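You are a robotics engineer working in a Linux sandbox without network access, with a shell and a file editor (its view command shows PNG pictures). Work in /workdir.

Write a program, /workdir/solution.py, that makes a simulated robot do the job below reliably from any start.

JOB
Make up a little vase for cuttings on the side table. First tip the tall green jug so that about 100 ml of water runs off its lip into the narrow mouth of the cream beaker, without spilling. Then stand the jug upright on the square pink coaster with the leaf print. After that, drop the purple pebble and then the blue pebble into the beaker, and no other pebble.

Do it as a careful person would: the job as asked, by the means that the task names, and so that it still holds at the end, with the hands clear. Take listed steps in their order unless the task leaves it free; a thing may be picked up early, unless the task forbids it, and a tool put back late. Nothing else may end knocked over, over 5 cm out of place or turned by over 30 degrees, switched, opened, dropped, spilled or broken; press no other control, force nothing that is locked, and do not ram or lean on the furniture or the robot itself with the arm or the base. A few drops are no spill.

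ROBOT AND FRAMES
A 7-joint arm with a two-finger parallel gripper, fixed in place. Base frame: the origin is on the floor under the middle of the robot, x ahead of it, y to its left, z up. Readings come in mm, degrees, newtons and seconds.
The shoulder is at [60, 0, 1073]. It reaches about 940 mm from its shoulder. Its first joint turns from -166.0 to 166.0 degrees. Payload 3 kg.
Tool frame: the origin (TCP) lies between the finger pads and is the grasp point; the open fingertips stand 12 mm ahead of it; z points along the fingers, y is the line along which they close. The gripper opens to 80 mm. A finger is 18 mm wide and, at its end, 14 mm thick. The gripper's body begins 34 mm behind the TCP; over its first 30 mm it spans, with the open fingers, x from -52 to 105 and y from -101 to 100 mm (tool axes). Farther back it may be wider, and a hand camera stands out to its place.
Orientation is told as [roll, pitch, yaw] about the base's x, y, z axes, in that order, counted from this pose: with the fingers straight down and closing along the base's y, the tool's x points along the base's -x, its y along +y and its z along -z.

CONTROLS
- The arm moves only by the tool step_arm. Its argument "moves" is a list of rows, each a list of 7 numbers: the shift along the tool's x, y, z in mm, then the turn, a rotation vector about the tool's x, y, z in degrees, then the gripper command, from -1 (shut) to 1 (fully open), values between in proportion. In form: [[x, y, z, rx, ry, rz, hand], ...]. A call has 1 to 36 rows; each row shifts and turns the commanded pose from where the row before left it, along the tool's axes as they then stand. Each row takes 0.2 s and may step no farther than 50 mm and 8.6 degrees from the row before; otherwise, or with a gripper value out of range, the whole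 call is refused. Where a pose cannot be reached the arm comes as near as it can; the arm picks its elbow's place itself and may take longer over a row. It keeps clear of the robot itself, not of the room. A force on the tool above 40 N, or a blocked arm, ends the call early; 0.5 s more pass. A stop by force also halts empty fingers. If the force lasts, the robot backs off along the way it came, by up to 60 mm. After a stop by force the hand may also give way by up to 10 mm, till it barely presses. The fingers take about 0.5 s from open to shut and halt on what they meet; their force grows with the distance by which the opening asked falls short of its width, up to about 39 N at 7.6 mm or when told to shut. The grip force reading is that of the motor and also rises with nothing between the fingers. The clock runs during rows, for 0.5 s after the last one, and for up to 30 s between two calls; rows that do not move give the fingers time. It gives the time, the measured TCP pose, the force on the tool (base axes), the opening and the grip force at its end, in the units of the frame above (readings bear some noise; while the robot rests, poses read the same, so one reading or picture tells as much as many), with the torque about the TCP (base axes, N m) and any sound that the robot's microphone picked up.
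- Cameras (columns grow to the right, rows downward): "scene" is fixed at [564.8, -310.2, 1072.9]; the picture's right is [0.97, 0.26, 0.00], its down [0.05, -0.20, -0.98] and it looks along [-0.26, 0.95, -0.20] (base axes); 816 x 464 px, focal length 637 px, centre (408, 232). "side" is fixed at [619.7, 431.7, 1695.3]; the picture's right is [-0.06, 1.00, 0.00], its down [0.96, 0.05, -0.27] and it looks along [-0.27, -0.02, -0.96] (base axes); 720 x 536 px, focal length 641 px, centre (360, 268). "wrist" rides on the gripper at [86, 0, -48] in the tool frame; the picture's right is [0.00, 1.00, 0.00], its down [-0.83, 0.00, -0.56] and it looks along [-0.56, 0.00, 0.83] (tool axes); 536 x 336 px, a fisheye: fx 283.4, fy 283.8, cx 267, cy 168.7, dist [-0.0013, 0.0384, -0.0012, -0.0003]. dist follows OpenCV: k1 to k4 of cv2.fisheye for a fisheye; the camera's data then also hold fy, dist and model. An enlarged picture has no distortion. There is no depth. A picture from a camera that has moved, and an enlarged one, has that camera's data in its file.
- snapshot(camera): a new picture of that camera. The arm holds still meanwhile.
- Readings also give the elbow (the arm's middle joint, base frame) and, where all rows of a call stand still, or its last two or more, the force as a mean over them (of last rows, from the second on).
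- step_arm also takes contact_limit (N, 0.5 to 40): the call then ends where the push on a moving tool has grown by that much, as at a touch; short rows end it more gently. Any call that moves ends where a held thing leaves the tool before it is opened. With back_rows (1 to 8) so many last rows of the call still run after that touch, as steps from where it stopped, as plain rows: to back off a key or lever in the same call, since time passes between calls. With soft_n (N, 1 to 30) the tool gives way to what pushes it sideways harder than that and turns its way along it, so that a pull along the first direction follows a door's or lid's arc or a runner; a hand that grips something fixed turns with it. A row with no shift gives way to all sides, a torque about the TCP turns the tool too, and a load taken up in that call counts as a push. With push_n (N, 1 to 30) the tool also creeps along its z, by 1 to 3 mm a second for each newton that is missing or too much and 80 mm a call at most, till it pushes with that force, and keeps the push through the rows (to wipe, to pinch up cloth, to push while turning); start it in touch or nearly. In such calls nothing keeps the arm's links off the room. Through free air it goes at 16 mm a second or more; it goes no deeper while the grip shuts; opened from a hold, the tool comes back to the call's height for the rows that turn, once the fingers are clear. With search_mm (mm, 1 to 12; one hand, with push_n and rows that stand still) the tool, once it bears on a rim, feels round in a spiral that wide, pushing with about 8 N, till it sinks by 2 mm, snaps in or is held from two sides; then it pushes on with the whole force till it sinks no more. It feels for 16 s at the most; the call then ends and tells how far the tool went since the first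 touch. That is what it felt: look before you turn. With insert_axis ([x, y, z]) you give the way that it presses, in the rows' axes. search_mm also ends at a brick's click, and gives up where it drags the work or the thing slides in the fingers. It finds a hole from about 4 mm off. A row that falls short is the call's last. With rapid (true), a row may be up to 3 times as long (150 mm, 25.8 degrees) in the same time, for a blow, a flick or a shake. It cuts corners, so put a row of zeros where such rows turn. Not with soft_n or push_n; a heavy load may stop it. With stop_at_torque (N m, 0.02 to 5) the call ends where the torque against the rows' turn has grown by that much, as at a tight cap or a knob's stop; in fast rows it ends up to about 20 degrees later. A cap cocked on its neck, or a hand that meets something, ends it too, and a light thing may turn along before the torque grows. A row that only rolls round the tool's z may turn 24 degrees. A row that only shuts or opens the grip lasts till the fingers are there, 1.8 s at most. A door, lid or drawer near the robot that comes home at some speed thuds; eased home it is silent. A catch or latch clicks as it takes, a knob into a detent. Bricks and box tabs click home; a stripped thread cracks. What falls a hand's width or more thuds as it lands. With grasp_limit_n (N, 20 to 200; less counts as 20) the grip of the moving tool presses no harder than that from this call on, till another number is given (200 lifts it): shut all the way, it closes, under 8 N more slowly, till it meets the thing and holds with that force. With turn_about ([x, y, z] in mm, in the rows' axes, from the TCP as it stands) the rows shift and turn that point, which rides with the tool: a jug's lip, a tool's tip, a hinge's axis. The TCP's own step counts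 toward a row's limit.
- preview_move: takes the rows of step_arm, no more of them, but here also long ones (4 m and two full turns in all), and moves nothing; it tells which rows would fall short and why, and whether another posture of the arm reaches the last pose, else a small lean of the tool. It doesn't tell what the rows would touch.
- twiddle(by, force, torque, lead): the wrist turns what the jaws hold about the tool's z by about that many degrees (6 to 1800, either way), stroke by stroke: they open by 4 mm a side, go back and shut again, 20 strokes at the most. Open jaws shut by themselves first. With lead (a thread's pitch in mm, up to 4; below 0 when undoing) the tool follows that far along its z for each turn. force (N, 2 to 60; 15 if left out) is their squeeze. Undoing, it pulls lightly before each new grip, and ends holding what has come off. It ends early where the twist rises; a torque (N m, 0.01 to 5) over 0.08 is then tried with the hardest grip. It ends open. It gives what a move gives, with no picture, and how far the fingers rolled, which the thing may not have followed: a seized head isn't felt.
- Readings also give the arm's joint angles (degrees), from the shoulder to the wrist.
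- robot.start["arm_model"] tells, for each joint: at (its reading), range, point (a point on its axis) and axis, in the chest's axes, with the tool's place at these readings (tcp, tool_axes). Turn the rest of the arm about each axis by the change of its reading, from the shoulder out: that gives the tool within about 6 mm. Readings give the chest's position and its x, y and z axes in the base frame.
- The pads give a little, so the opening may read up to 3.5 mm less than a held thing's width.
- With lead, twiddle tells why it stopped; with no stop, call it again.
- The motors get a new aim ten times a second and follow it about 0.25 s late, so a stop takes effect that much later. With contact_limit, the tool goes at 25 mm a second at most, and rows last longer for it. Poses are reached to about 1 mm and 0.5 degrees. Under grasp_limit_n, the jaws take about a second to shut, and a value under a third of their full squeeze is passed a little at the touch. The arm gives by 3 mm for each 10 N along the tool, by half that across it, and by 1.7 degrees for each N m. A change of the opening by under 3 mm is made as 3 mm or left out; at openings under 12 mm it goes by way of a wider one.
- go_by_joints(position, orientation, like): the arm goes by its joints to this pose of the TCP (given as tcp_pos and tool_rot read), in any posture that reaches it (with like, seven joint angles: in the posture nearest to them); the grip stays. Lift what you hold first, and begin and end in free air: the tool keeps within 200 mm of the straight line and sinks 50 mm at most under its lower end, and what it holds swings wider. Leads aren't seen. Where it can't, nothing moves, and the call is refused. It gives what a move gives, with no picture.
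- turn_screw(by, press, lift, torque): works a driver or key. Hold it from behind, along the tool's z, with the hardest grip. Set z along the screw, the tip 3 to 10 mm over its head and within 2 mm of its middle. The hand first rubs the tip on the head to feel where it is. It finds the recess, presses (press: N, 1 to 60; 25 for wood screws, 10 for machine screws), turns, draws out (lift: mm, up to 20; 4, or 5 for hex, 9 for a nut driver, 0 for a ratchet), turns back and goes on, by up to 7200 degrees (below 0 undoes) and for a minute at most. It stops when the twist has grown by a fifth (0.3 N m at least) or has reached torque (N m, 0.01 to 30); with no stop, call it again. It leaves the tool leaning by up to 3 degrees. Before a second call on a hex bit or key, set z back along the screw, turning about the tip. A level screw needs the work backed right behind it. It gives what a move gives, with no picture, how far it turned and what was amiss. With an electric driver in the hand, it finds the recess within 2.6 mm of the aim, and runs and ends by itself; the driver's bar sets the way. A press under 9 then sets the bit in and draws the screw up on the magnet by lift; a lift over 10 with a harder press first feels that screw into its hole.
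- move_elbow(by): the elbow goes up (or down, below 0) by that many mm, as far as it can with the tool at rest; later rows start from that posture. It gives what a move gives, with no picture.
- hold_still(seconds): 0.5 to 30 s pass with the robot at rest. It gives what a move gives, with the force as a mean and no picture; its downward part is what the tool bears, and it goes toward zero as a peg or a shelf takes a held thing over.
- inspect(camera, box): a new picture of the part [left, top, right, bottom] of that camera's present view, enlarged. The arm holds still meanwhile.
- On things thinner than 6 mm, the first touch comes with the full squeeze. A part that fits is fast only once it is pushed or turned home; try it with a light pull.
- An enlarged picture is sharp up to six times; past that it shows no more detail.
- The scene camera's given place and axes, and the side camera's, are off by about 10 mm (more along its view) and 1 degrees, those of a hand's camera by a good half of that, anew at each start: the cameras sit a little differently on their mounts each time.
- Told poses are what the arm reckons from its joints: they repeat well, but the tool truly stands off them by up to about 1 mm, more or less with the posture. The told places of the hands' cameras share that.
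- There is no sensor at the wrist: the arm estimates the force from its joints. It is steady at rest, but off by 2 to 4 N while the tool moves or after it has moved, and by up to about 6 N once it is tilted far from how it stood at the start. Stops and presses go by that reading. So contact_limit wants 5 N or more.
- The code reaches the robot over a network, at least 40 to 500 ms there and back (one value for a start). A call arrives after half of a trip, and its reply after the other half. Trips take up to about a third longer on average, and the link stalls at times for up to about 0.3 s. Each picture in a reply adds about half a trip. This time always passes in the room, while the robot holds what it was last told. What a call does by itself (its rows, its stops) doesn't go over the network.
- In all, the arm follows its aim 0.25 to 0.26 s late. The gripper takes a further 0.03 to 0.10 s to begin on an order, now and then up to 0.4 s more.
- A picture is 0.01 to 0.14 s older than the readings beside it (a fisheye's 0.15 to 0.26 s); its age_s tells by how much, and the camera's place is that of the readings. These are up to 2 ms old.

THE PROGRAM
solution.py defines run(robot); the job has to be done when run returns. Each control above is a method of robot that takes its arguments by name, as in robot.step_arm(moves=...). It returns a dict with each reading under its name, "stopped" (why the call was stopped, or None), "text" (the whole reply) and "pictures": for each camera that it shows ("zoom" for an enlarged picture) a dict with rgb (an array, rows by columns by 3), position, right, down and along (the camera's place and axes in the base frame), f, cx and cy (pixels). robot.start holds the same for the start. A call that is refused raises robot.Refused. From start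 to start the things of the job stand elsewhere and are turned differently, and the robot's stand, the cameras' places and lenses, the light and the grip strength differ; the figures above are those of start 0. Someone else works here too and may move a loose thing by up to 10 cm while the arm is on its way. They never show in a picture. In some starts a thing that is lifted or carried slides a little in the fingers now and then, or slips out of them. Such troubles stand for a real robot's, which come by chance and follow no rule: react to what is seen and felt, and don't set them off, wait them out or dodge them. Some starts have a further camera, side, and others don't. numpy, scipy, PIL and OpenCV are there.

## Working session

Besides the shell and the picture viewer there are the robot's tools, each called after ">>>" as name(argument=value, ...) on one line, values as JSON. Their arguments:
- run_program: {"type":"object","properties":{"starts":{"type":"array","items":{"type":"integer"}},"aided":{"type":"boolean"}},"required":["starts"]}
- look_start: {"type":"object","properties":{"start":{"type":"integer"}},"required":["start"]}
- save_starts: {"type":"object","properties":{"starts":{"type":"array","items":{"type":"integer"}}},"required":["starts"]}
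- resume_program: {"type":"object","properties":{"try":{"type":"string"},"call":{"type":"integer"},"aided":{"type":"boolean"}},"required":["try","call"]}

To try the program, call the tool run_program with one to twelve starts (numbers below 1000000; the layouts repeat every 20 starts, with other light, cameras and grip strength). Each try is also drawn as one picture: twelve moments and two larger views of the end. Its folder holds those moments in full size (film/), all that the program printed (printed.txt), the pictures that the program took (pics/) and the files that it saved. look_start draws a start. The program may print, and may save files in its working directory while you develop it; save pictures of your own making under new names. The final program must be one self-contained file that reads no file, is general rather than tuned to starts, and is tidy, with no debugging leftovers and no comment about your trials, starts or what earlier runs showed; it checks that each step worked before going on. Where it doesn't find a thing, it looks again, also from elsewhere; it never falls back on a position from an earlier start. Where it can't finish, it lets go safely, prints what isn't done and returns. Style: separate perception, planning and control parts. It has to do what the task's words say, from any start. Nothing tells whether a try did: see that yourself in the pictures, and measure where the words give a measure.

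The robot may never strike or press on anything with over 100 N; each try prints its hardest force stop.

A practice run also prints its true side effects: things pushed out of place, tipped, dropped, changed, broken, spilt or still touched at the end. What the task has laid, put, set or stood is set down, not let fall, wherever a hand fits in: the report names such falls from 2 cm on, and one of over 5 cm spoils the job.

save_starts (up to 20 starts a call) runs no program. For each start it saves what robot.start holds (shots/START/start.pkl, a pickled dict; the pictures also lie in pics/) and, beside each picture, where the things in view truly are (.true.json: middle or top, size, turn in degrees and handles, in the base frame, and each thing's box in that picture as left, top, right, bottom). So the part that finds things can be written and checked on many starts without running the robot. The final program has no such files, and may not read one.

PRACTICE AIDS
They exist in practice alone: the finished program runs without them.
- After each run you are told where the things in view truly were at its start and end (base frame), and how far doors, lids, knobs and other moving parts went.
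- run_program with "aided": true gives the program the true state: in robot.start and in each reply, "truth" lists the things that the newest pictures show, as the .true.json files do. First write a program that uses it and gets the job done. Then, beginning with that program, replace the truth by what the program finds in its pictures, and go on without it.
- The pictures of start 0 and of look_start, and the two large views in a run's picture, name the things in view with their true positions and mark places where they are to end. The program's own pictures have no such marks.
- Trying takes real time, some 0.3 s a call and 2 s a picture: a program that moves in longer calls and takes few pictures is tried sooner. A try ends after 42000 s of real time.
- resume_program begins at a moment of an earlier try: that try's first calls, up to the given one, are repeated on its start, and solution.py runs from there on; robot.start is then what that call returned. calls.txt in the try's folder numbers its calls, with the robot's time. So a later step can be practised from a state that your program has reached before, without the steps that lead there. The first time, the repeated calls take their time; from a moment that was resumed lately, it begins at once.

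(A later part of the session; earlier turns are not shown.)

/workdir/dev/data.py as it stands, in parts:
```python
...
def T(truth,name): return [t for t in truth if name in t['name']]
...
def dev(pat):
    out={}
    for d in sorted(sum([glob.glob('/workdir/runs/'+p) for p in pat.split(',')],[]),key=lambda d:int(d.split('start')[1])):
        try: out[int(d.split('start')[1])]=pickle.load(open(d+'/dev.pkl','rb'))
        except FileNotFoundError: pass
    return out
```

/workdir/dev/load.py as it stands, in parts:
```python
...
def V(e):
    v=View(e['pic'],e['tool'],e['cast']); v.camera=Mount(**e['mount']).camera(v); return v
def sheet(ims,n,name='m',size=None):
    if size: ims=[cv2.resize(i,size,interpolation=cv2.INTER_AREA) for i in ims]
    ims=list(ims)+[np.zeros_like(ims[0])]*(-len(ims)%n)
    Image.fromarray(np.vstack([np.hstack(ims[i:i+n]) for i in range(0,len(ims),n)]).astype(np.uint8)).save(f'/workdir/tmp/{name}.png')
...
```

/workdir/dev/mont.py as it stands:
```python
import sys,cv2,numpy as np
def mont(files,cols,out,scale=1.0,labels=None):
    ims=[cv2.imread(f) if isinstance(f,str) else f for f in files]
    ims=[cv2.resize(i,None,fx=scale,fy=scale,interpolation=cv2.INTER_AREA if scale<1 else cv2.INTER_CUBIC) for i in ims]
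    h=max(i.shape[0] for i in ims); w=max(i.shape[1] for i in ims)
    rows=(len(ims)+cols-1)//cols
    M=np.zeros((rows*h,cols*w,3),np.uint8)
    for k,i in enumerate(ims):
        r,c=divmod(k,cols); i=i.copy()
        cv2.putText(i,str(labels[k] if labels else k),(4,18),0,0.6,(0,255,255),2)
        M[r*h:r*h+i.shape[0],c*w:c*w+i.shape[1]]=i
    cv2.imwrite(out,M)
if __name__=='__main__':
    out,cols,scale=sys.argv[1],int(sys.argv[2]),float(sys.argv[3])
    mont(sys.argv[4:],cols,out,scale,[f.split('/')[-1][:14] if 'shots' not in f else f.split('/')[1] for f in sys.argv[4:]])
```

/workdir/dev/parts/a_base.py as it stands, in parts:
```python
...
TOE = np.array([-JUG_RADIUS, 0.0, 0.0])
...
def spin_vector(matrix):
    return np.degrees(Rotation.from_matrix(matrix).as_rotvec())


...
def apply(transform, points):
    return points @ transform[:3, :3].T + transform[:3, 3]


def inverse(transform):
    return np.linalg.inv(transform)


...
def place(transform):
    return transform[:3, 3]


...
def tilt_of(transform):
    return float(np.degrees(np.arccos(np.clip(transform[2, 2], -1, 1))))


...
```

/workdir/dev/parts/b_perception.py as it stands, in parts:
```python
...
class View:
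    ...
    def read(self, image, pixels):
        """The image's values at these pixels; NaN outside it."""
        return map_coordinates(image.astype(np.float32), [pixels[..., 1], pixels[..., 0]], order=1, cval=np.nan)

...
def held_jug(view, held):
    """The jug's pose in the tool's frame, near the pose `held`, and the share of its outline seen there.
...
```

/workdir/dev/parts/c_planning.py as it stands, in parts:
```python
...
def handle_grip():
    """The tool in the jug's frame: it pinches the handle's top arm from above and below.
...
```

```bash
cd /workdir && cat dev/parts/a_base.py dev/parts/c_planning.py
```

```text
"""Pour 100 ml from the jug into the beaker, stand the jug on the coaster, drop in two pebbles.

Lengths are in mm, angles in degrees, and poses are 4 x 4 matrices in the robot's base frame.
"""
from contextlib import suppress

import cv2
import numpy as np
from scipy.ndimage import gaussian_filter1d, map_coordinates
from scipy.optimize import brentq
from scipy.spatial.transform import Rotation
from scipy.stats import trim_mean

# ---------------------------------------------------------------------------------------------
# Geometry and the shapes of the things
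# ---------------------------------------------------------------------------------------------

AHEAD, LEFT, UP = np.eye(3)
TOOL_DOWN = np.diag([-1.0, 1.0, -1.0])

# The jug's frame: origin in the middle of its foot, x toward the handle. Profiles are (r, z).
JUG_WALL = np.array([[65.0, 0.5], [62.0, 80.5], [44.7, 170.2], [55.0, 230.0]])
JUG_INSIDE = np.array([[62.4, 3.0], [59.5, 80.5], [42.2, 170.2], [52.5, 230.0]])
JUG_HANDLE = np.array([[70, 197], [96, 191], [105, 183], [111.5, 173], [109, 156], [98, 135], [81, 97]])
HANDLE_RADIUS = 6.3
HANDLE_ARM = np.array([0.891, 0.0, -0.454])  # the direction of its top arm
HANDLE_GRIP = np.array([91.1, 0.0, 179.4])
JUG_HEIGHT, JUG_RADIUS, JUG_SIDE_AREA = 230.0, 65.0, 24500.0
LIP = np.array([-55.0, 0.0, JUG_HEIGHT])
TOE = np.array([-JUG_RADIUS, 0.0, 0.0])

BEAKER_HEIGHT, BEAKER_RADIUS, BEAKER_MOUTH = 85.0, 38.0, 32.4
BEAKER_INSIDE = np.array([[26.7, 8.0], [31.0, 14.0], [33.7, 27.0], [33.4, 60.0], [32.4, 85.0]])
COASTER_HEIGHT, COASTER_SIDE = 5.0, 95.0
PEBBLE_SIZE = np.array([36.0, 27.0, 19.0])

TARGET_ML = 100.0


class Trouble(Exception):
    """A step did not work out."""


class FellShort(Trouble):
    """The arm did not get to a pose."""


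def unit(v):
    return v / np.linalg.norm(v, axis=-1, keepdims=True)


def heading(degrees):
    a = np.radians(degrees)
    return np.stack([np.cos(a), np.sin(a), np.zeros_like(a)], axis=-1)


def bearing(v):
    return float(np.degrees(np.arctan2(v[1], v[0])))


def wrap(degrees):
    return (degrees + 180.0) % 360.0 - 180.0


def gap(a, b):
    """Distance between two points as seen from above."""
    return float(np.hypot(a[0] - b[0], a[1] - b[1]))


def spin(vector):
    """Rotation matrix of a rotation vector in degrees."""
    return Rotation.from_rotvec(np.radians(vector)).as_matrix()


def spin_vector(matrix):
    return np.degrees(Rotation.from_matrix(matrix).as_rotvec())


def axes_from(z, x):
    z = unit(z)
    x = unit(x - z * (x @ z))
    return np.column_stack([x, np.cross(z, x), z])


def pose(axes, at, point=np.zeros(3)):
    """The pose with these axes that has its own `point` at the place `at`."""
    result = np.eye(4)
    result[:3, :3], result[:3, 3] = axes, at - axes @ point
    return result


def standing(at, yaw):
    return pose(spin(UP * yaw), at)


def apply(transform, points):
    return points @ transform[:3, :3].T + transform[:3, 3]


def inverse(transform):
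    return np.linalg.inv(transform)


def shifted(transform, by):
    return pose(transform[:3, :3], place(transform) + by)


def backed(tool, distance):
    """The tool's pose drawn back along its fingers."""
    return shifted(tool, -distance * tool[:3, 2])


def between(start, end, part, pivot=np.zeros(3)):
    """The pose a part of the way from one pose to another, on which its point `pivot` goes straight."""
    turn = spin_vector(start[:3, :3].T @ end[:3, :3])
    return pose(start[:3, :3] @ spin(turn * part), apply(start, pivot) * (1 - part) + apply(end, pivot) * part, pivot)


def place(transform):
    return transform[:3, 3]


def yaw_of(transform):
    return bearing(transform[:3, 0])


def tilt_of(transform):
    return float(np.degrees(np.arccos(np.clip(transform[2, 2], -1, 1))))


def volume(inside, level):
    """The ml that an upright vessel with the profile `inside` holds up to a level."""
    heights = np.linspace(inside[0, 1], level, 50)
    return float(np.pi * np.mean(np.interp(heights, inside[:, 1], inside[:, 0]) ** 2) * (level - inside[0, 1]) / 1000)


# ---------------------------------------------------------------------------------------------
# Planning
# ---------------------------------------------------------------------------------------------

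CAMERA_ON_TOOL = pose(axes_from(np.array([-0.562, 0.0, 0.827]), LEFT), np.array([86.0, 0.0, -48.0]))
HANDLE_OPENING, MOUTH_OPENING, PEBBLE_OPENING = 34.0, 40.0, 50.0
ROW_SECONDS, MAX_TILT = 0.2, 100.0
EASY_YAW, MAX_TWIST = 225.0, 145.0  # of a hand that points down, counted from the outward bearing

# Balls (x, y, z, radius) that enclose the palm, its block, the camera and the wrist.
HAND_BALLS = np.array([[0, y, z, 25] for y in np.linspace(-78, 78, 7) for z in (-57, -85)]
                      + [[-36, 0, -64, 20], [-36, 0, -88, 20], [88, 0, -58, 26], [55, 0, -80, 20]]
                      + [[0, 0, z, 50] for z in (-135, -175, -215)], dtype=float)
# The corners of a box round the robot's stand.
STAND_LOW, STAND_HIGH = np.array([-200.0, -135.0, 0.0]), np.array([175.0, 235.0, 745.0])
# Upright cylinders (x and z of the foot, radius, height) that enclose each thing, in its own frame.
POSTS = {JUG: [(0, 0, JUG_RADIUS, 100), (0, 100, 56, 130), (78, 60, 14, 145), (103, 125, 15, 75)],
         BEAKER: [(0, 0, BEAKER_RADIUS, BEAKER_HEIGHT)], COASTER: [],
         **{pebble: [(0, 0, 16, PEBBLE_SIZE[2])] for pebble in PEBBLES}}


def handle_grip():
    """The tool in the jug's frame: it pinches the handle's top arm from above and below.

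    The arm crosses the pads diagonally, for the longest bearing, and close to the handle's
    corner, so that the lower arm leans on a finger once the jug is tipped.
    """
    return backed(pose(axes_from(-LEFT - HANDLE_ARM, HANDLE_ARM - LEFT), HANDLE_GRIP), 0.5)


def tipped(point, at, toward, tilt):
    """The jug tipped toward a bearing, with its own `point` at the place `at`."""
    return pose(spin(UP * (toward + 180)) @ spin(-LEFT * tilt), at, point)


def camera_pose(eye, target, top_toward):
    """The tool's pose whose camera looks from `eye` at `target`, its picture's top toward a bearing."""
    return pose(axes_from(target - eye, heading(top_toward - 90)), eye) @ inverse(CAMERA_ON_TOOL)


def hand_down(at, camera_toward):
    return pose(axes_from(-UP, heading(camera_toward)), at)


def lift_off(jug):
    """Jug poses that tip it on its toe before lifting, so that the table bears it while it hangs worst."""
    toward = yaw_of(jug) + 180
    toe = apply(jug, TOE)
    return [tipped(TOE, toe - heading(toward) * back + UP * up, toward, tilt)
            for back, up, tilt in ((20, 2.5, 14), (30, 6, 26), (30, 130, 30))]


def set_down(spot, handle):
    """Jug poses from the carrying height until it stands on `spot`."""
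    toe = apply(standing(spot, handle), TOE)
    return [tipped(TOE, toe + UP * up, handle + 180, tilt)
            for up, tilt in ((140, 26), (105, 16), (25, 6), (6, 2), (-1, 0))]


def pouring(beaker, toward, tilt, roll=0.0):
    """The jug with its lip over the near side of the beaker's mouth, as low as its foot allows.

    With a `roll` about its axis, its weight draws the handle deeper between the fingers.
    """
    above = 4 + 4 * max(0.0, 81 - tilt)
    lip = place(beaker) + UP * (BEAKER_HEIGHT + above) - heading(toward) * 20
    return tipped(LIP, lip, toward, tilt) @ standing(np.zeros(3), roll)


def peeking(spot, toward, ahead, aside, tilt):
    """The jug held so that the hand's camera sees `spot` past its left side."""
    return tipped(LIP, spot + heading(toward) * ahead + heading(toward - 90) * aside + UP * 200, toward, tilt)


def drop_aim(sunk):
    """Where to let a pebble fall, from the beaker's middle, given the pebbles that lie there already.

    It is to land squarely on one that lies flat below the mouth, and not glance off it against the wall.
    """
    offset, flat = sunk[0] if sunk else (np.zeros(3), False)
    distance = np.linalg.norm(offset)
    return offset * 11 / max(11.0, distance) if flat and distance < 14 else np.zeros(3)


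def posts_round(shape, thing):
    """Upright cylinders (foot, radius, height) that enclose a standing thing."""
    return [(apply(thing, np.array([out, 0.0, up])), radius, height) for out, up, radius, height in POSTS[shape]]


def best_of(choices, rate, ceiling):
    """Of (cost, choice) pairs the choice whose rating, up to `ceiling`, most exceeds its cost; and that rating."""
    best, best_rating, best_score = None, -np.inf, -np.inf
    for cost, choice in sorted(choices, key=lambda pair: pair[0]):
        if ceiling - cost <= best_score:
            break
        rating = min(ceiling, rate(choice))
        if rating - cost > best_score:
            best, best_rating, best_score = choice, rating, rating - cost
    return best, best_rating


class Flow:
    """The water in the jug: a pool that runs over the neck as over a weir."""
    HEADS = np.linspace(0.0, 30.0, 16)
    RATE = 2.1  # ml a second when the water stands 1 mm over the weir
    TRUST = 0.45  # the share of a portion's error that is put down to the jug's fill
    # The course of a portion, a row each: 0 is the tilt at which it begins and 1 its peak.
    COURSE = np.array([0.04, 0.14, 0.28, 0.44, 0.6, 0.75, 0.87, 0.96, *[1.0] * 8,
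                       0.8, 0.5, 0.24, 0.03, -0.12, -0.22, -0.28, -0.3])

    def __init__(self, ml):
        self.ml = ml

    @staticmethod
    def pool(tilt, heads):
        """The ml in the tipped jug when the water stands that high over the weir."""
        sin, cos = np.sin(np.radians(tilt)), np.cos(np.radians(tilt))
        weir = (JUG_INSIDE[2:] @ [-sin, cos]).max()
        z = np.arange(JUG_INSIDE[0, 1] + 0.5, JUG_INSIDE[2 if tilt > 80 else 3, 1])
        radius = np.interp(z, JUG_INSIDE[:, 1], JUG_INSIDE[:, 0])
        wet = np.clip((weir + np.asarray(heads)[..., None] - z * cos) / sin / radius, -1, 1)
        return (radius ** 2 * (np.arccos(-wet) + wet * np.sqrt(1 - wet ** 2))).sum(axis=-1) / 1000

    def onset(self):
        """The tilt at which the water reaches the weir."""
        return brentq(lambda tilt: self.pool(tilt, 0.0) - max(self.ml, 5.0), 30, 110)

    def tilts(self, first, peak):
        """The tilts of one portion, a row each."""
        return first + (peak - first) * self.COURSE

    def poured(self, ml, tilts):
        """How much of `ml` runs out while the jug goes through these tilts."""
        left = ml
        for tilt in np.interp(np.arange(0, len(tilts), 0.25), np.arange(len(tilts)), tilts):
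            head = np.interp(left, self.pool(tilt, self.HEADS), self.HEADS)
            left -= min(left, self.RATE * head ** 1.5 * ROW_SECONDS / 4)
        return ml - left

    def portion(self, first, wanted):
        """The tilts, from `first` on, that pour the wanted ml."""
        def excess(peak):
            return self.poured(self.ml, self.tilts(first, peak)) - wanted

        return self.tilts(first, brentq(excess, first, MAX_TILT, xtol=0.01) if excess(MAX_TILT) > 0 else MAX_TILT)

    def learn(self, tilts, came):
        """Reckons the water that is left from the ml that came out in a portion."""
        implied = brentq(lambda ml: self.poured(ml, tilts) - max(came, 1.0), 0, 2000, xtol=0.1)
        far_off = came < 3 and self.poured(self.ml, tilts) > 30
        self.ml += (1.0 if far_off else self.TRUST) * (implied - self.ml) - came


class Kinematics:
    """The arm's joints, from the model that the robot gives."""

    def __init__(self, start):
        model = start["arm_model"]
        chest = pose(np.array(start["chest axes"], dtype=float).T, np.array(start["chest position"], dtype=float))
        self.zero = np.array(model["at"], dtype=float)
        self.low, self.high = np.array(model["range"], dtype=float).T
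        self.points = apply(chest, np.array(model["point"], dtype=float))
        self.axes = unit(np.array(model["axis"], dtype=float)) @ chest[:3, :3].T
        tool_axes = Rotation.from_matrix(np.array(model["tool_axes"]).T).as_matrix()
        self.tool = chest @ pose(tool_axes, np.array(model["tcp"], dtype=float))

    def forward(self, joints):
        """The tool's pose, and a point and the axis of each joint."""
        chain, points, axes = np.eye(4), [], []
        for turn, point, axis in zip(spin(self.axes * (joints - self.zero)[:, None]), self.points, self.axes):
            points.append(apply(chain, point))
            axes.append(chain[:3, :3] @ axis)
            chain = chain @ pose(turn, point, point)
        return chain @ self.tool, np.array(points), np.array(axes)

    def solve(self, target, joints, rounds=24):
        """Joint angles near `joints` for a pose, and their room to the limits (below 0: out of reach)."""
        middle, half = (self.high + self.low) / 2, (self.high - self.low) / 2
        for left in range(rounds, 0, -1):
            tool, points, axes = self.forward(joints)
            miss = np.r_[(place(target) - place(tool)) / 300,
                         np.radians(spin_vector(target[:3, :3] @ tool[:3, :3].T))]
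            jacobian = np.vstack([np.cross(axes, place(tool) - points).T / 300, axes.T])
            pseudo = jacobian.T @ np.linalg.inv(jacobian @ jacobian.T + 1e-3 * np.eye(6))
            centring = -0.3 * ((joints - middle) / half) ** 5 * (left > 5)
            step = pseudo @ miss + (np.eye(7) - pseudo @ jacobian) @ centring
            step *= 0.35 / max(0.35, np.abs(step).max())
            joints = np.clip(joints + np.degrees(step), self.low, self.high)
        error = 300 * np.linalg.norm(miss)
        return joints, -error if error > 1.5 else float(np.minimum(joints - self.low, self.high - joints).min())


class Planner:
    """Chooses among poses by the room that they leave to the joints' limits and to the things."""

    def __init__(self, start):
        self.arm = Kinematics(start)
        self.shoulder = self.arm.points[1]
        self.limit = np.inf

    def bound(self, points, margin):
        """Whatever lies more than `margin` farther out than these points counts as a wall."""
        self.limit = max(gap(point, self.shoulder) for point in points) + margin

    def outward(self, point):
        return bearing(point - self.shoulder)

    def within_reach(self, point, reach):
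        """The point, drawn toward the shoulder if it lies farther out than `reach`."""
        return point - heading(self.outward(point)) * max(0.0, gap(point, self.shoulder) - reach)

    def clear_of_wall(self, jug):
        """The carried jug's pose, drawn back until its lip stays within bounds."""
        lip = apply(jug, LIP)
        return shifted(jug, self.within_reach(lip, self.limit) - lip)

    def twist(self, tool):
        """How far a hand that points down is turned from the middle of its last joint's range."""
        return wrap(yaw_of(tool) - self.outward(place(tool)) - EASY_YAW)

    def route(self, start, end):
        """Poses from one pose of the hand, pointing down, to another, the way round that the wrist allows."""
        first, last = self.twist(start), self.twist(end)
        if abs(last - first) < 100:
            return [end]
        middle = (place(start) + place(end)) / 2
        return [hand_down(middle, self.outward(middle) + EASY_YAW + (first + last) / 2), end]

    def posture(self, tool, sideways):
        """Joint angles and their room for a pose, with the hand either sideways, as at the handle, or pointing down."""
        outward = self.outward(place(tool))
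        if sideways:
            guess = [outward - 40, 45, 20, 125, 90, 95, -100]
        else:
            guess = [outward, 20, 0, 105, 0, 55, -45 - self.twist(tool)]
        return self.arm.solve(tool, np.array(guess, dtype=float))

    def room(self, tool, table, posts, opening=None, jug=None, sideways=False):
        """A score for a pose: up to 40 with room all round, below 0 if it touches or is out of reach.

        `posts` are upright cylinders (foot, radius, height); `jug` is the pose of a carried jug.
        """
        joints, margin = self.posture(tool, sideways or jug is not None)
        if margin < 0:
            return margin - 100
        _, points, _ = self.arm.forward(joints)
        centres = [apply(tool, HAND_BALLS[:, :3]), np.linspace(points[5], points[3], 4)]
        radii = [HAND_BALLS[:, 3], np.full(4, 60.0)]
        above_table = (np.vstack(centres)[:, 2] - np.hstack(radii)).min() - table
        if opening is not None:
            fingers = [[0, side * (opening / 2 + out), z] for side in (-1, 1) for out, z in ((8, 2), (13, -20))]
            centres.append(apply(tool, np.array(fingers)))
            radii.append([10, 14, 10, 14])
        if jug is not None:
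            centres.append(apply(jug, np.array([UP * 30, LIP])))
            radii.append([JUG_RADIUS + 5, 0])
        centres, radii = np.vstack(centres), np.hstack(radii)
        distances = [np.linalg.norm(centres - np.clip(centres, STAND_LOW, STAND_HIGH), axis=1),
                     self.limit - np.linalg.norm((centres - self.shoulder)[:, :2], axis=1)]
        for foot, radius, height in posts:
            x, y, z = (centres - foot).T
            distances.append(np.hypot(np.maximum(0, np.hypot(x, y) - radius), z - np.clip(z, 0, height)))
        return min(40.0, 2.5 * margin, 2 * above_table, (np.array(distances) - radii).min())

    def viewpoint(self, spot, height, twist, slant=0.0, backs=(0, 60, -60, 120, 180)):
        """A pose for looking down at a spot on the table, with the hand twisted about as asked.

        The eye stands `slant` toward its picture's top, and by one of `backs` toward the robot.
        """
        outward = self.outward(spot)

        def looking(turn, back):
            top = outward + EASY_YAW + turn
            return camera_pose(spot + UP * height + heading(top) * slant - heading(outward) * back, spot, top)

        tool, room = best_of([(0.1 * abs(turn - twist) + 0.15 * abs(back - backs[0]), looking(turn, back))
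                              for turn in {float(np.clip(twist, -125, 125)), *range(-120, 121, 40)} for back in backs],
                             lambda tool: 2 * self.room(tool, spot[2], []), 50)
        if room < 0:
            raise Trouble("the camera cannot be brought over the spot")
        return tool

    def peek_bearing(self, spot, held, ahead, aside, tilt):
        """The bearing toward which the jug is best held for a look past it at a spot."""
        def room(toward):
            jug = peeking(spot, toward, ahead, aside, tilt)
            return self.room(jug @ inverse(held), spot[2], [], jug=jug)

        return best_of([(0.2 * abs(turn - 5), self.outward(spot) + turn) for turn in range(-15, 50, 10)], room, 30)[0]

    def handle_room(self, jug, posts):
        grip = jug @ handle_grip()
        return min(self.room(tool, place(jug)[2], posts, sideways=True) for tool in (grip, backed(grip, 35)))

    def best_handle(self, spot, posts, offsets, liked, keep_off=()):
        """The handle's bearing at which a jug on `spot` is best held, and its score.

        The handle is kept away from the points `keep_off`, where the hand has to get later.
        """
        def score(offset):
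            jug = standing(spot, self.outward(spot) + offset)
            crowding = sum(max(0, 170 - gap(apply(jug, HANDLE_GRIP), point)) for point in keep_off)
            return self.handle_room(jug, posts) - 0.15 * abs(offset - liked) - 0.2 * crowding

        offset = max(offsets, key=score)
        return self.outward(spot) + offset, self.handle_room(standing(spot, self.outward(spot) + offset), posts)

    def jug_turn(self, jug, beaker, posts):
        """By how much to turn the jug where it stands before its handle can be taken."""
        offset = (yaw_of(jug) - self.outward(place(jug))) % 360
        if 160 <= offset <= 245 and self.handle_room(jug, posts) > 15:
            return 0.0
        handle, score = self.best_handle(place(jug), posts, range(170, 250, 15), 205)
        if score < 0:
            raise Trouble("there is no room to take the jug's handle")
        turn = wrap(handle - yaw_of(jug))
        to_beaker = (bearing(place(beaker) - place(jug)) - yaw_of(jug)) * np.sign(turn) % 360
        if gap(place(jug), place(beaker)) < 135 and to_beaker < abs(turn) and abs(turn) > 70:
            turn -= 360 * np.sign(turn)
        return turn if abs(turn) > 5 else 0.0

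    def pour_bearing(self, beaker, held):
        """The bearing toward which the jug is best tipped over the beaker."""
        def room(toward):
            jugs = pouring(beaker, toward, 76), pouring(beaker, toward, 97), peeking(place(beaker), toward, 45, 115, 74)
            return min(self.room(jug @ inverse(held), place(beaker)[2], [], jug=jug) for jug in jugs)

        outward = self.outward(place(beaker))
        toward, rating = best_of([(0.15 * abs(turn - 15), outward + turn) for turn in range(-5, 60, 10)], room, 40)
        if rating < -5:
            raise Trouble("the jug cannot be tipped over the beaker")
        return toward

    def pebble_grip(self, pebble, posts):
        """The tool's pose at a pebble: across its width if there is room, else turned or leaning."""
        table, easy = place(pebble)[2], self.outward(place(pebble)) + EASY_YAW

        def gripping(turn, lean):
            axes = hand_down(UP, yaw_of(pebble) + turn)[:3, :3] @ spin(LEFT * lean)
            lowest = 12 * np.cos(np.radians(lean)) + 9 * abs(np.sin(np.radians(lean)))
            return pose(axes, place(pebble) + UP * (lowest + 2.5) - 5 * axes[:, 2] * [1, 1, 0])

        def rate(tool):
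            room = min(self.room(backed(tool, back), table, posts, PEBBLE_OPENING) for back in (0, 50, 100))
            return min(room, 2 * room - 12)

        def cost(turn, lean):
            lengthwise, askew = np.abs(np.sin(np.radians([turn, 2 * turn])))
            return 12 * lengthwise + 3 * askew + 0.3 * abs(lean) + 0.02 * abs(wrap(yaw_of(pebble) + turn - easy))

        tool, rating = best_of([(cost(turn, lean), gripping(turn, lean))
                                for turn in range(0, 360, 15) for lean in (0, 16, -16, 24, 32, 45)
                                if abs(wrap(yaw_of(pebble) + turn - easy)) < MAX_TWIST], rate, 22)
        if rating < -36:
            raise Trouble("there is no room to take the pebble")
        return tool

    def pebble_drop(self, beaker, aim, grip, pebble, posts):
        """The tool's pose that holds a pebble level, as it lay, at the beaker's rim and by `aim` off its middle.

        Off the middle, the pebble is turned to lie along the wall rather than point at it.
        """
        def choice(twist):
            turn = self.outward(beaker) + EASY_YAW + twist - yaw_of(grip)
            cost = 0.1 * abs(twist - self.twist(grip)) + 2 * abs(aim @ heading(yaw_of(pebble) + turn))
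            return cost, pose(spin(UP * turn), beaker + aim + UP * (BEAKER_HEIGHT + 1.5), place(pebble)) @ grip

        return best_of(map(choice, (self.twist(grip), *np.linspace(-MAX_TWIST, MAX_TWIST, 21))),
                       lambda drop: self.room(drop, beaker[2], posts), 30)[0]

    def crossing(self, start, end, table, posts):
        """Poses from one pose of the hand, pointing down, to another, at the lowest height that is free."""
        for height in (140, 220, 290):
            first, last = (shifted(tool, UP * max(0.0, table + height - place(tool)[2])) for tool in (start, end))
            poses = [first, *self.route(first, last)]
            way = [between(a, b, part) for a, b in zip(poses, poses[1:]) for part in (0.2, 0.4, 0.6, 0.8, 1.0)]
            if all(self.room(tool, table, posts, PEBBLE_OPENING) > 12 for tool in way):
                break
        return [*poses, end]
```

```bash
cd /workdir && cat runs/055_start319/printed.txt; cat tmp/a3.py; cat dev/load.py; python3 tmp/a3.py '055_start319*'; tail -30 runs/055_start319/calls.txt | cut -c1-220
```

```text
fill 261 6; lvl 0; REGRIP [ 0.4 -7.3 -0.8]; trouble@ pour/_regrip/regrip/put_jug/check_hold 116 the jug is not safely in the hand
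Stopped: the jug is not safely in the hand. Not done: pour about 100 ml into the beaker; stand the jug on the coaster; drop the purple pebble into the beaker; drop the blue pebble into the beaker.
trouble@ withdraw/check_hold 118 the jug is not safely in the hand
STOP withdraw/move/follow/drive 119.4 stopped in row 1: the force on the tool changed by as much as was asked; the commanded pos
trouble@ withdraw/move/follow/drive 119 stopped in row 1: the force on the tool changed by as much as was aske
t 123.9 F 21.1
exec(open('dev/load.py').read())
OUT=HANDLE_ARM
for s,(L,N) in dev(sys.argv[1]).items():
    out=[]; p0=None; last=None
    for i,e in enumerate(L[:-1]):
        if 'check_hold' in e['tag'] and L[i+1]['held'] is not None:
            h=L[i+1]['held']; p=place(inverse(h))
            if 'grip_handle' in e['tag']: p0=p; o0=e['opening']; out.append('|G(%.1f,%.1f,o%.1f)'%(22+(p-HANDLE_GRIP)@OUT,p[1],o0)); last=np.zeros(3); continue
            d=np.array([(p-p0)@OUT,(p-p0)[1],2*(e['opening']-o0)])
            if np.abs(d-last).max()>1.5: out.append('%s%d:%.0f,%.0f,%.1f'%(e['tag'].split('/')[-2][:3],tilt_of(e['tool']@h),d[0],d[1],d[2]/2)); last=d
    print(s,*out)
import sys; sys.path.insert(0,'/workdir/dev')
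from data import *
from mont import mont
for _p in ('a_base','b_perception','c_planning','d_control'): exec(compile(open(f'/workdir/dev/parts/{_p}.py').read(),_p,'exec'))
from PIL import Image
def V(e):
    v=View(e['pic'],e['tool'],e['cast']); v.camera=Mount(**e['mount']).camera(v); return v
def sheet(ims,n,name='m',size=None):
    if size: ims=[cv2.resize(i,size,interpolation=cv2.INTER_AREA) for i in ims]
    ims=list(ims)+[np.zeros_like(ims[0])]*(-len(ims)%n)
    Image.fromarray(np.vstack([np.hstack(ims[i:i+n]) for i in range(0,len(ims),n)]).astype(np.uint8)).save(f'/workdir/tmp/{name}.png')
def dots(im,pts,c=(255,0,0),r=1):
    for p in pts.reshape(-1,2):
        if np.isfinite(p).all() and np.abs(p).max()<1e4: cv2.circle(im,tuple(int(round(x)) for x in p),r,c,-1)
319 |G(21.1,0.8,o12.0) tak31:2,-7,0.3 put5:2,-7,1.9
52 79.5 s step_arm
53 80.7 s hold_still
54 80.9 s snapshot
55 83.2 s step_arm
56 84.4 s hold_still
57 84.6 s snapshot
58 87.3 s step_arm
59 88.5 s hold_still
60 88.7 s snapshot
61 91.2 s step_arm
62 94.7 s step_arm
63 95.9 s hold_still
64 96.1 s snapshot
65 101.3 s step_arm
66 102.5 s hold_still
67 102.7 s snapshot
68 103.1 s inspect
69 108.3 s step_arm
70 109.5 s hold_still
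71 109.7 s snapshot
72 112.2 s step_arm
73 115.0 s step_arm
74 116.2 s hold_still
75 116.4 s snapshot
76 117.8 s hold_still
77 118.0 s snapshot
78 119.4 s step_arm
79 121.1 s step_arm
80 122.8 s step_arm
81 123.9 s step_arm
```

```bash
cd /workdir && cat > tmp/b1.py <<'E'
exec(open('dev/load.py').read())
L,N=dev('055_start319*')[319]
ims=[]
for i,e in enumerate(L):
    if 'check_hold' in e['tag']:
        v=V(e); h,s=held_jug(v,e['held'])
        J=e['tool']@h
        print(i,e['tag'],e['t'],'open',e['opening'],'F',e['force'],'share %.2f'%s,np.round(place(inverse(h)),1),'tilt %.1f'%tilt_of(J), 'rot',np.round(spin_vector(handle_grip()[:3,:3].T@inverse(h)[:3,:3]),1), 'toe z',np.round(apply(J,TOE)[2],1))
        ims.append(v.rgb.copy() if hasattr(v,'rgb') else e['pic']['rgb'].copy())
sheet(ims,3)
E
python3 tmp/b1.py; grep -n "def held_jug" -A28 dev/parts/b_perception.py
```

```text
16 take_jug/grip_handle/check_hold 84.4 open 12.0 F 21.0 share 0.57 [ 90.4   0.8 179.8] tilt 0.2 rot [-0.4  0.3 -0.1] toe z 689.2
17 take_jug/check_hold 88.5 open 12.0 F 21.1 share 0.83 [ 90.3   0.6 179.9] tilt 15.0 rot [-0.9  0.4 -0.7] toe z 690.0
18 take_jug/check_hold 95.9 open 12.3 F 20.8 share 0.84 [ 91.6  -6.1 178.7] tilt 31.4 rot [ 0.5  5.3 -4.1] toe z 819.6
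19 pour/gauge_beaker/peek/check_hold 102.5 open 12.2 F 20.7 share 0.86 [ 90.8  -6.5 179.1] tilt 70.0 rot [ 5.3  6.6 -2.9] toe z 809.2
21 pour/_regrip/regrip/put_jug/check_hold 109.5 open 12.0 F 20.9 share 0.86 [ 91.5  -6.2 178.7] tilt 28.1 rot [ 5.2  7.3 -5.6] toe z 826.9
22 pour/_regrip/regrip/put_jug/check_hold 116.2 open 13.9 F 20.6 share 0.25 [ 96.4   5.3 178.1] tilt 16.5 rot [  1.6   5.9 -16.6] toe z 698.4
23 withdraw/check_hold 117.8 open 13.9 F 20.6 share 0.24 [ 96.7   5.4 177.8] tilt 16.6 rot [  1.5   5.9 -16.7] toe z 698.4
394:def held_jug(view, held):
395-    """The jug's pose in the tool's frame, near the pose `held`, and the share of its outline seen there.
396-
397-    The jug turns about the pinch and slides between the pads, but cannot move across them.
398-    """
399-    def slipped(x):
400-        return pose(spin(x[:3]), x[3:]) @ held
401-
402-    tool = inverse(view.camera) @ view.tool
403-    x, (share,) = fit([(view, JUG)], lambda x: [tool @ slipped(x)], [2, 2, 2, 4, 0.15, 4], (24, 14, 8, 4, 2, 2, 2))
404-    return slipped(x), share
405-
406-
407-def wall_edge(view, vessel, inside, image, levels):
408-    """The height among `levels` at which an image falls most on a vessel's inner wall, and by how much.
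409-
410-    `inside` is the wall's profile. The edge is measured on the far side, where the eye sees it best.
411-    """
412-    eye = apply(inverse(vessel), place(view.camera))
413-    around = heading(bearing(-eye) + np.arange(-40.0, 40.0, 0.5))
414-    wall = around[:, None] * np.interp(levels, inside[:, 1], inside[:, 0])[:, None] + UP * levels[:, None]
415-    tones = view.at(image, apply(vessel, wall))
416-    for radius, z in inside[-2:]:
417-        crossing = wall + (eye - wall) * (z - wall[..., 2:]) / (eye[2] - wall[..., 2:])
418-        tones[(np.hypot(crossing[..., 0], crossing[..., 1]) > radius - 1) & (wall[..., 2] < z)] = np.nan
419-    step = levels[1] - levels[0]
420-    strips = tones.reshape(-1, 10, len(levels)).mean(axis=1)
421-    fall = np.nan_to_num(-gaussian_filter1d(strips, 0.6 / step, axis=1, order=1, mode="nearest") * 1.5 / step)
422-    overall = gaussian_filter1d(fall.mean(axis=0), 0.6 / step)
```

View /workdir/tmp/m.png

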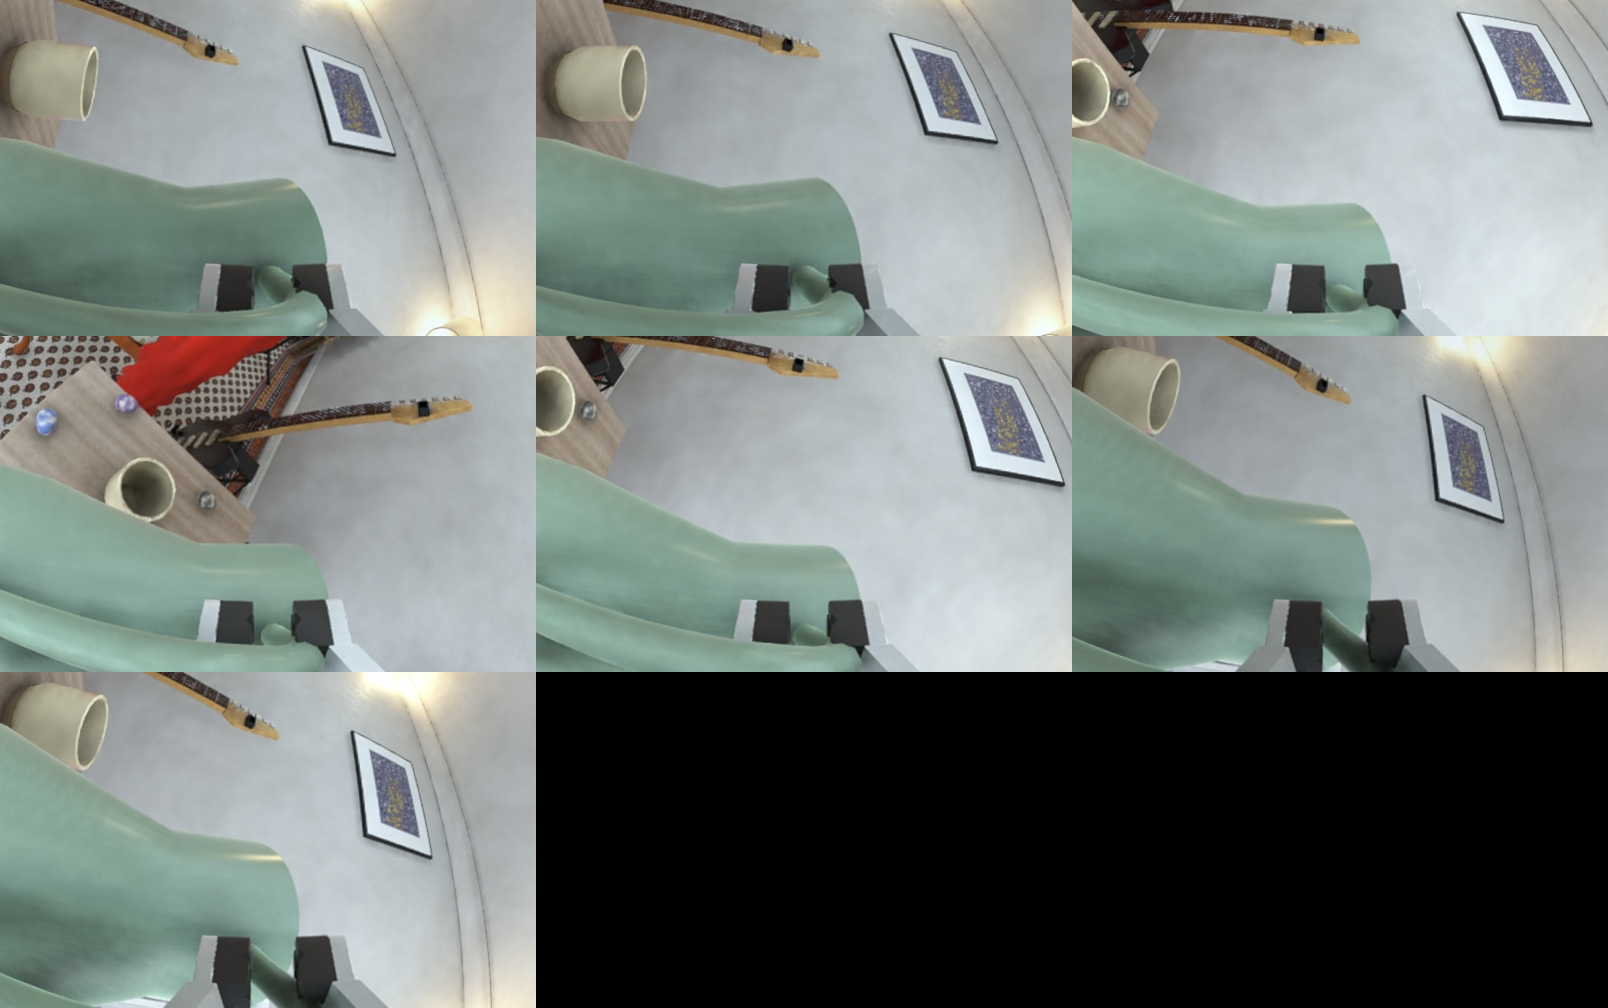

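```bash
cd /workdir && ls runs/055_start319 runs/055_start319/film
```

```text
runs/055_start319:
calls.txt
dev.pkl
film
film.png
pics
printed.txt
solution.py

runs/055_start319/film:
00_0s.png
01_14s.png
02_25s.png
03_31s.png
04_45s.png
05_57s.png
06_69s.png
07_80s.png
08_91s.png
09_101s.png
10_115s.png
11_124s.png
```

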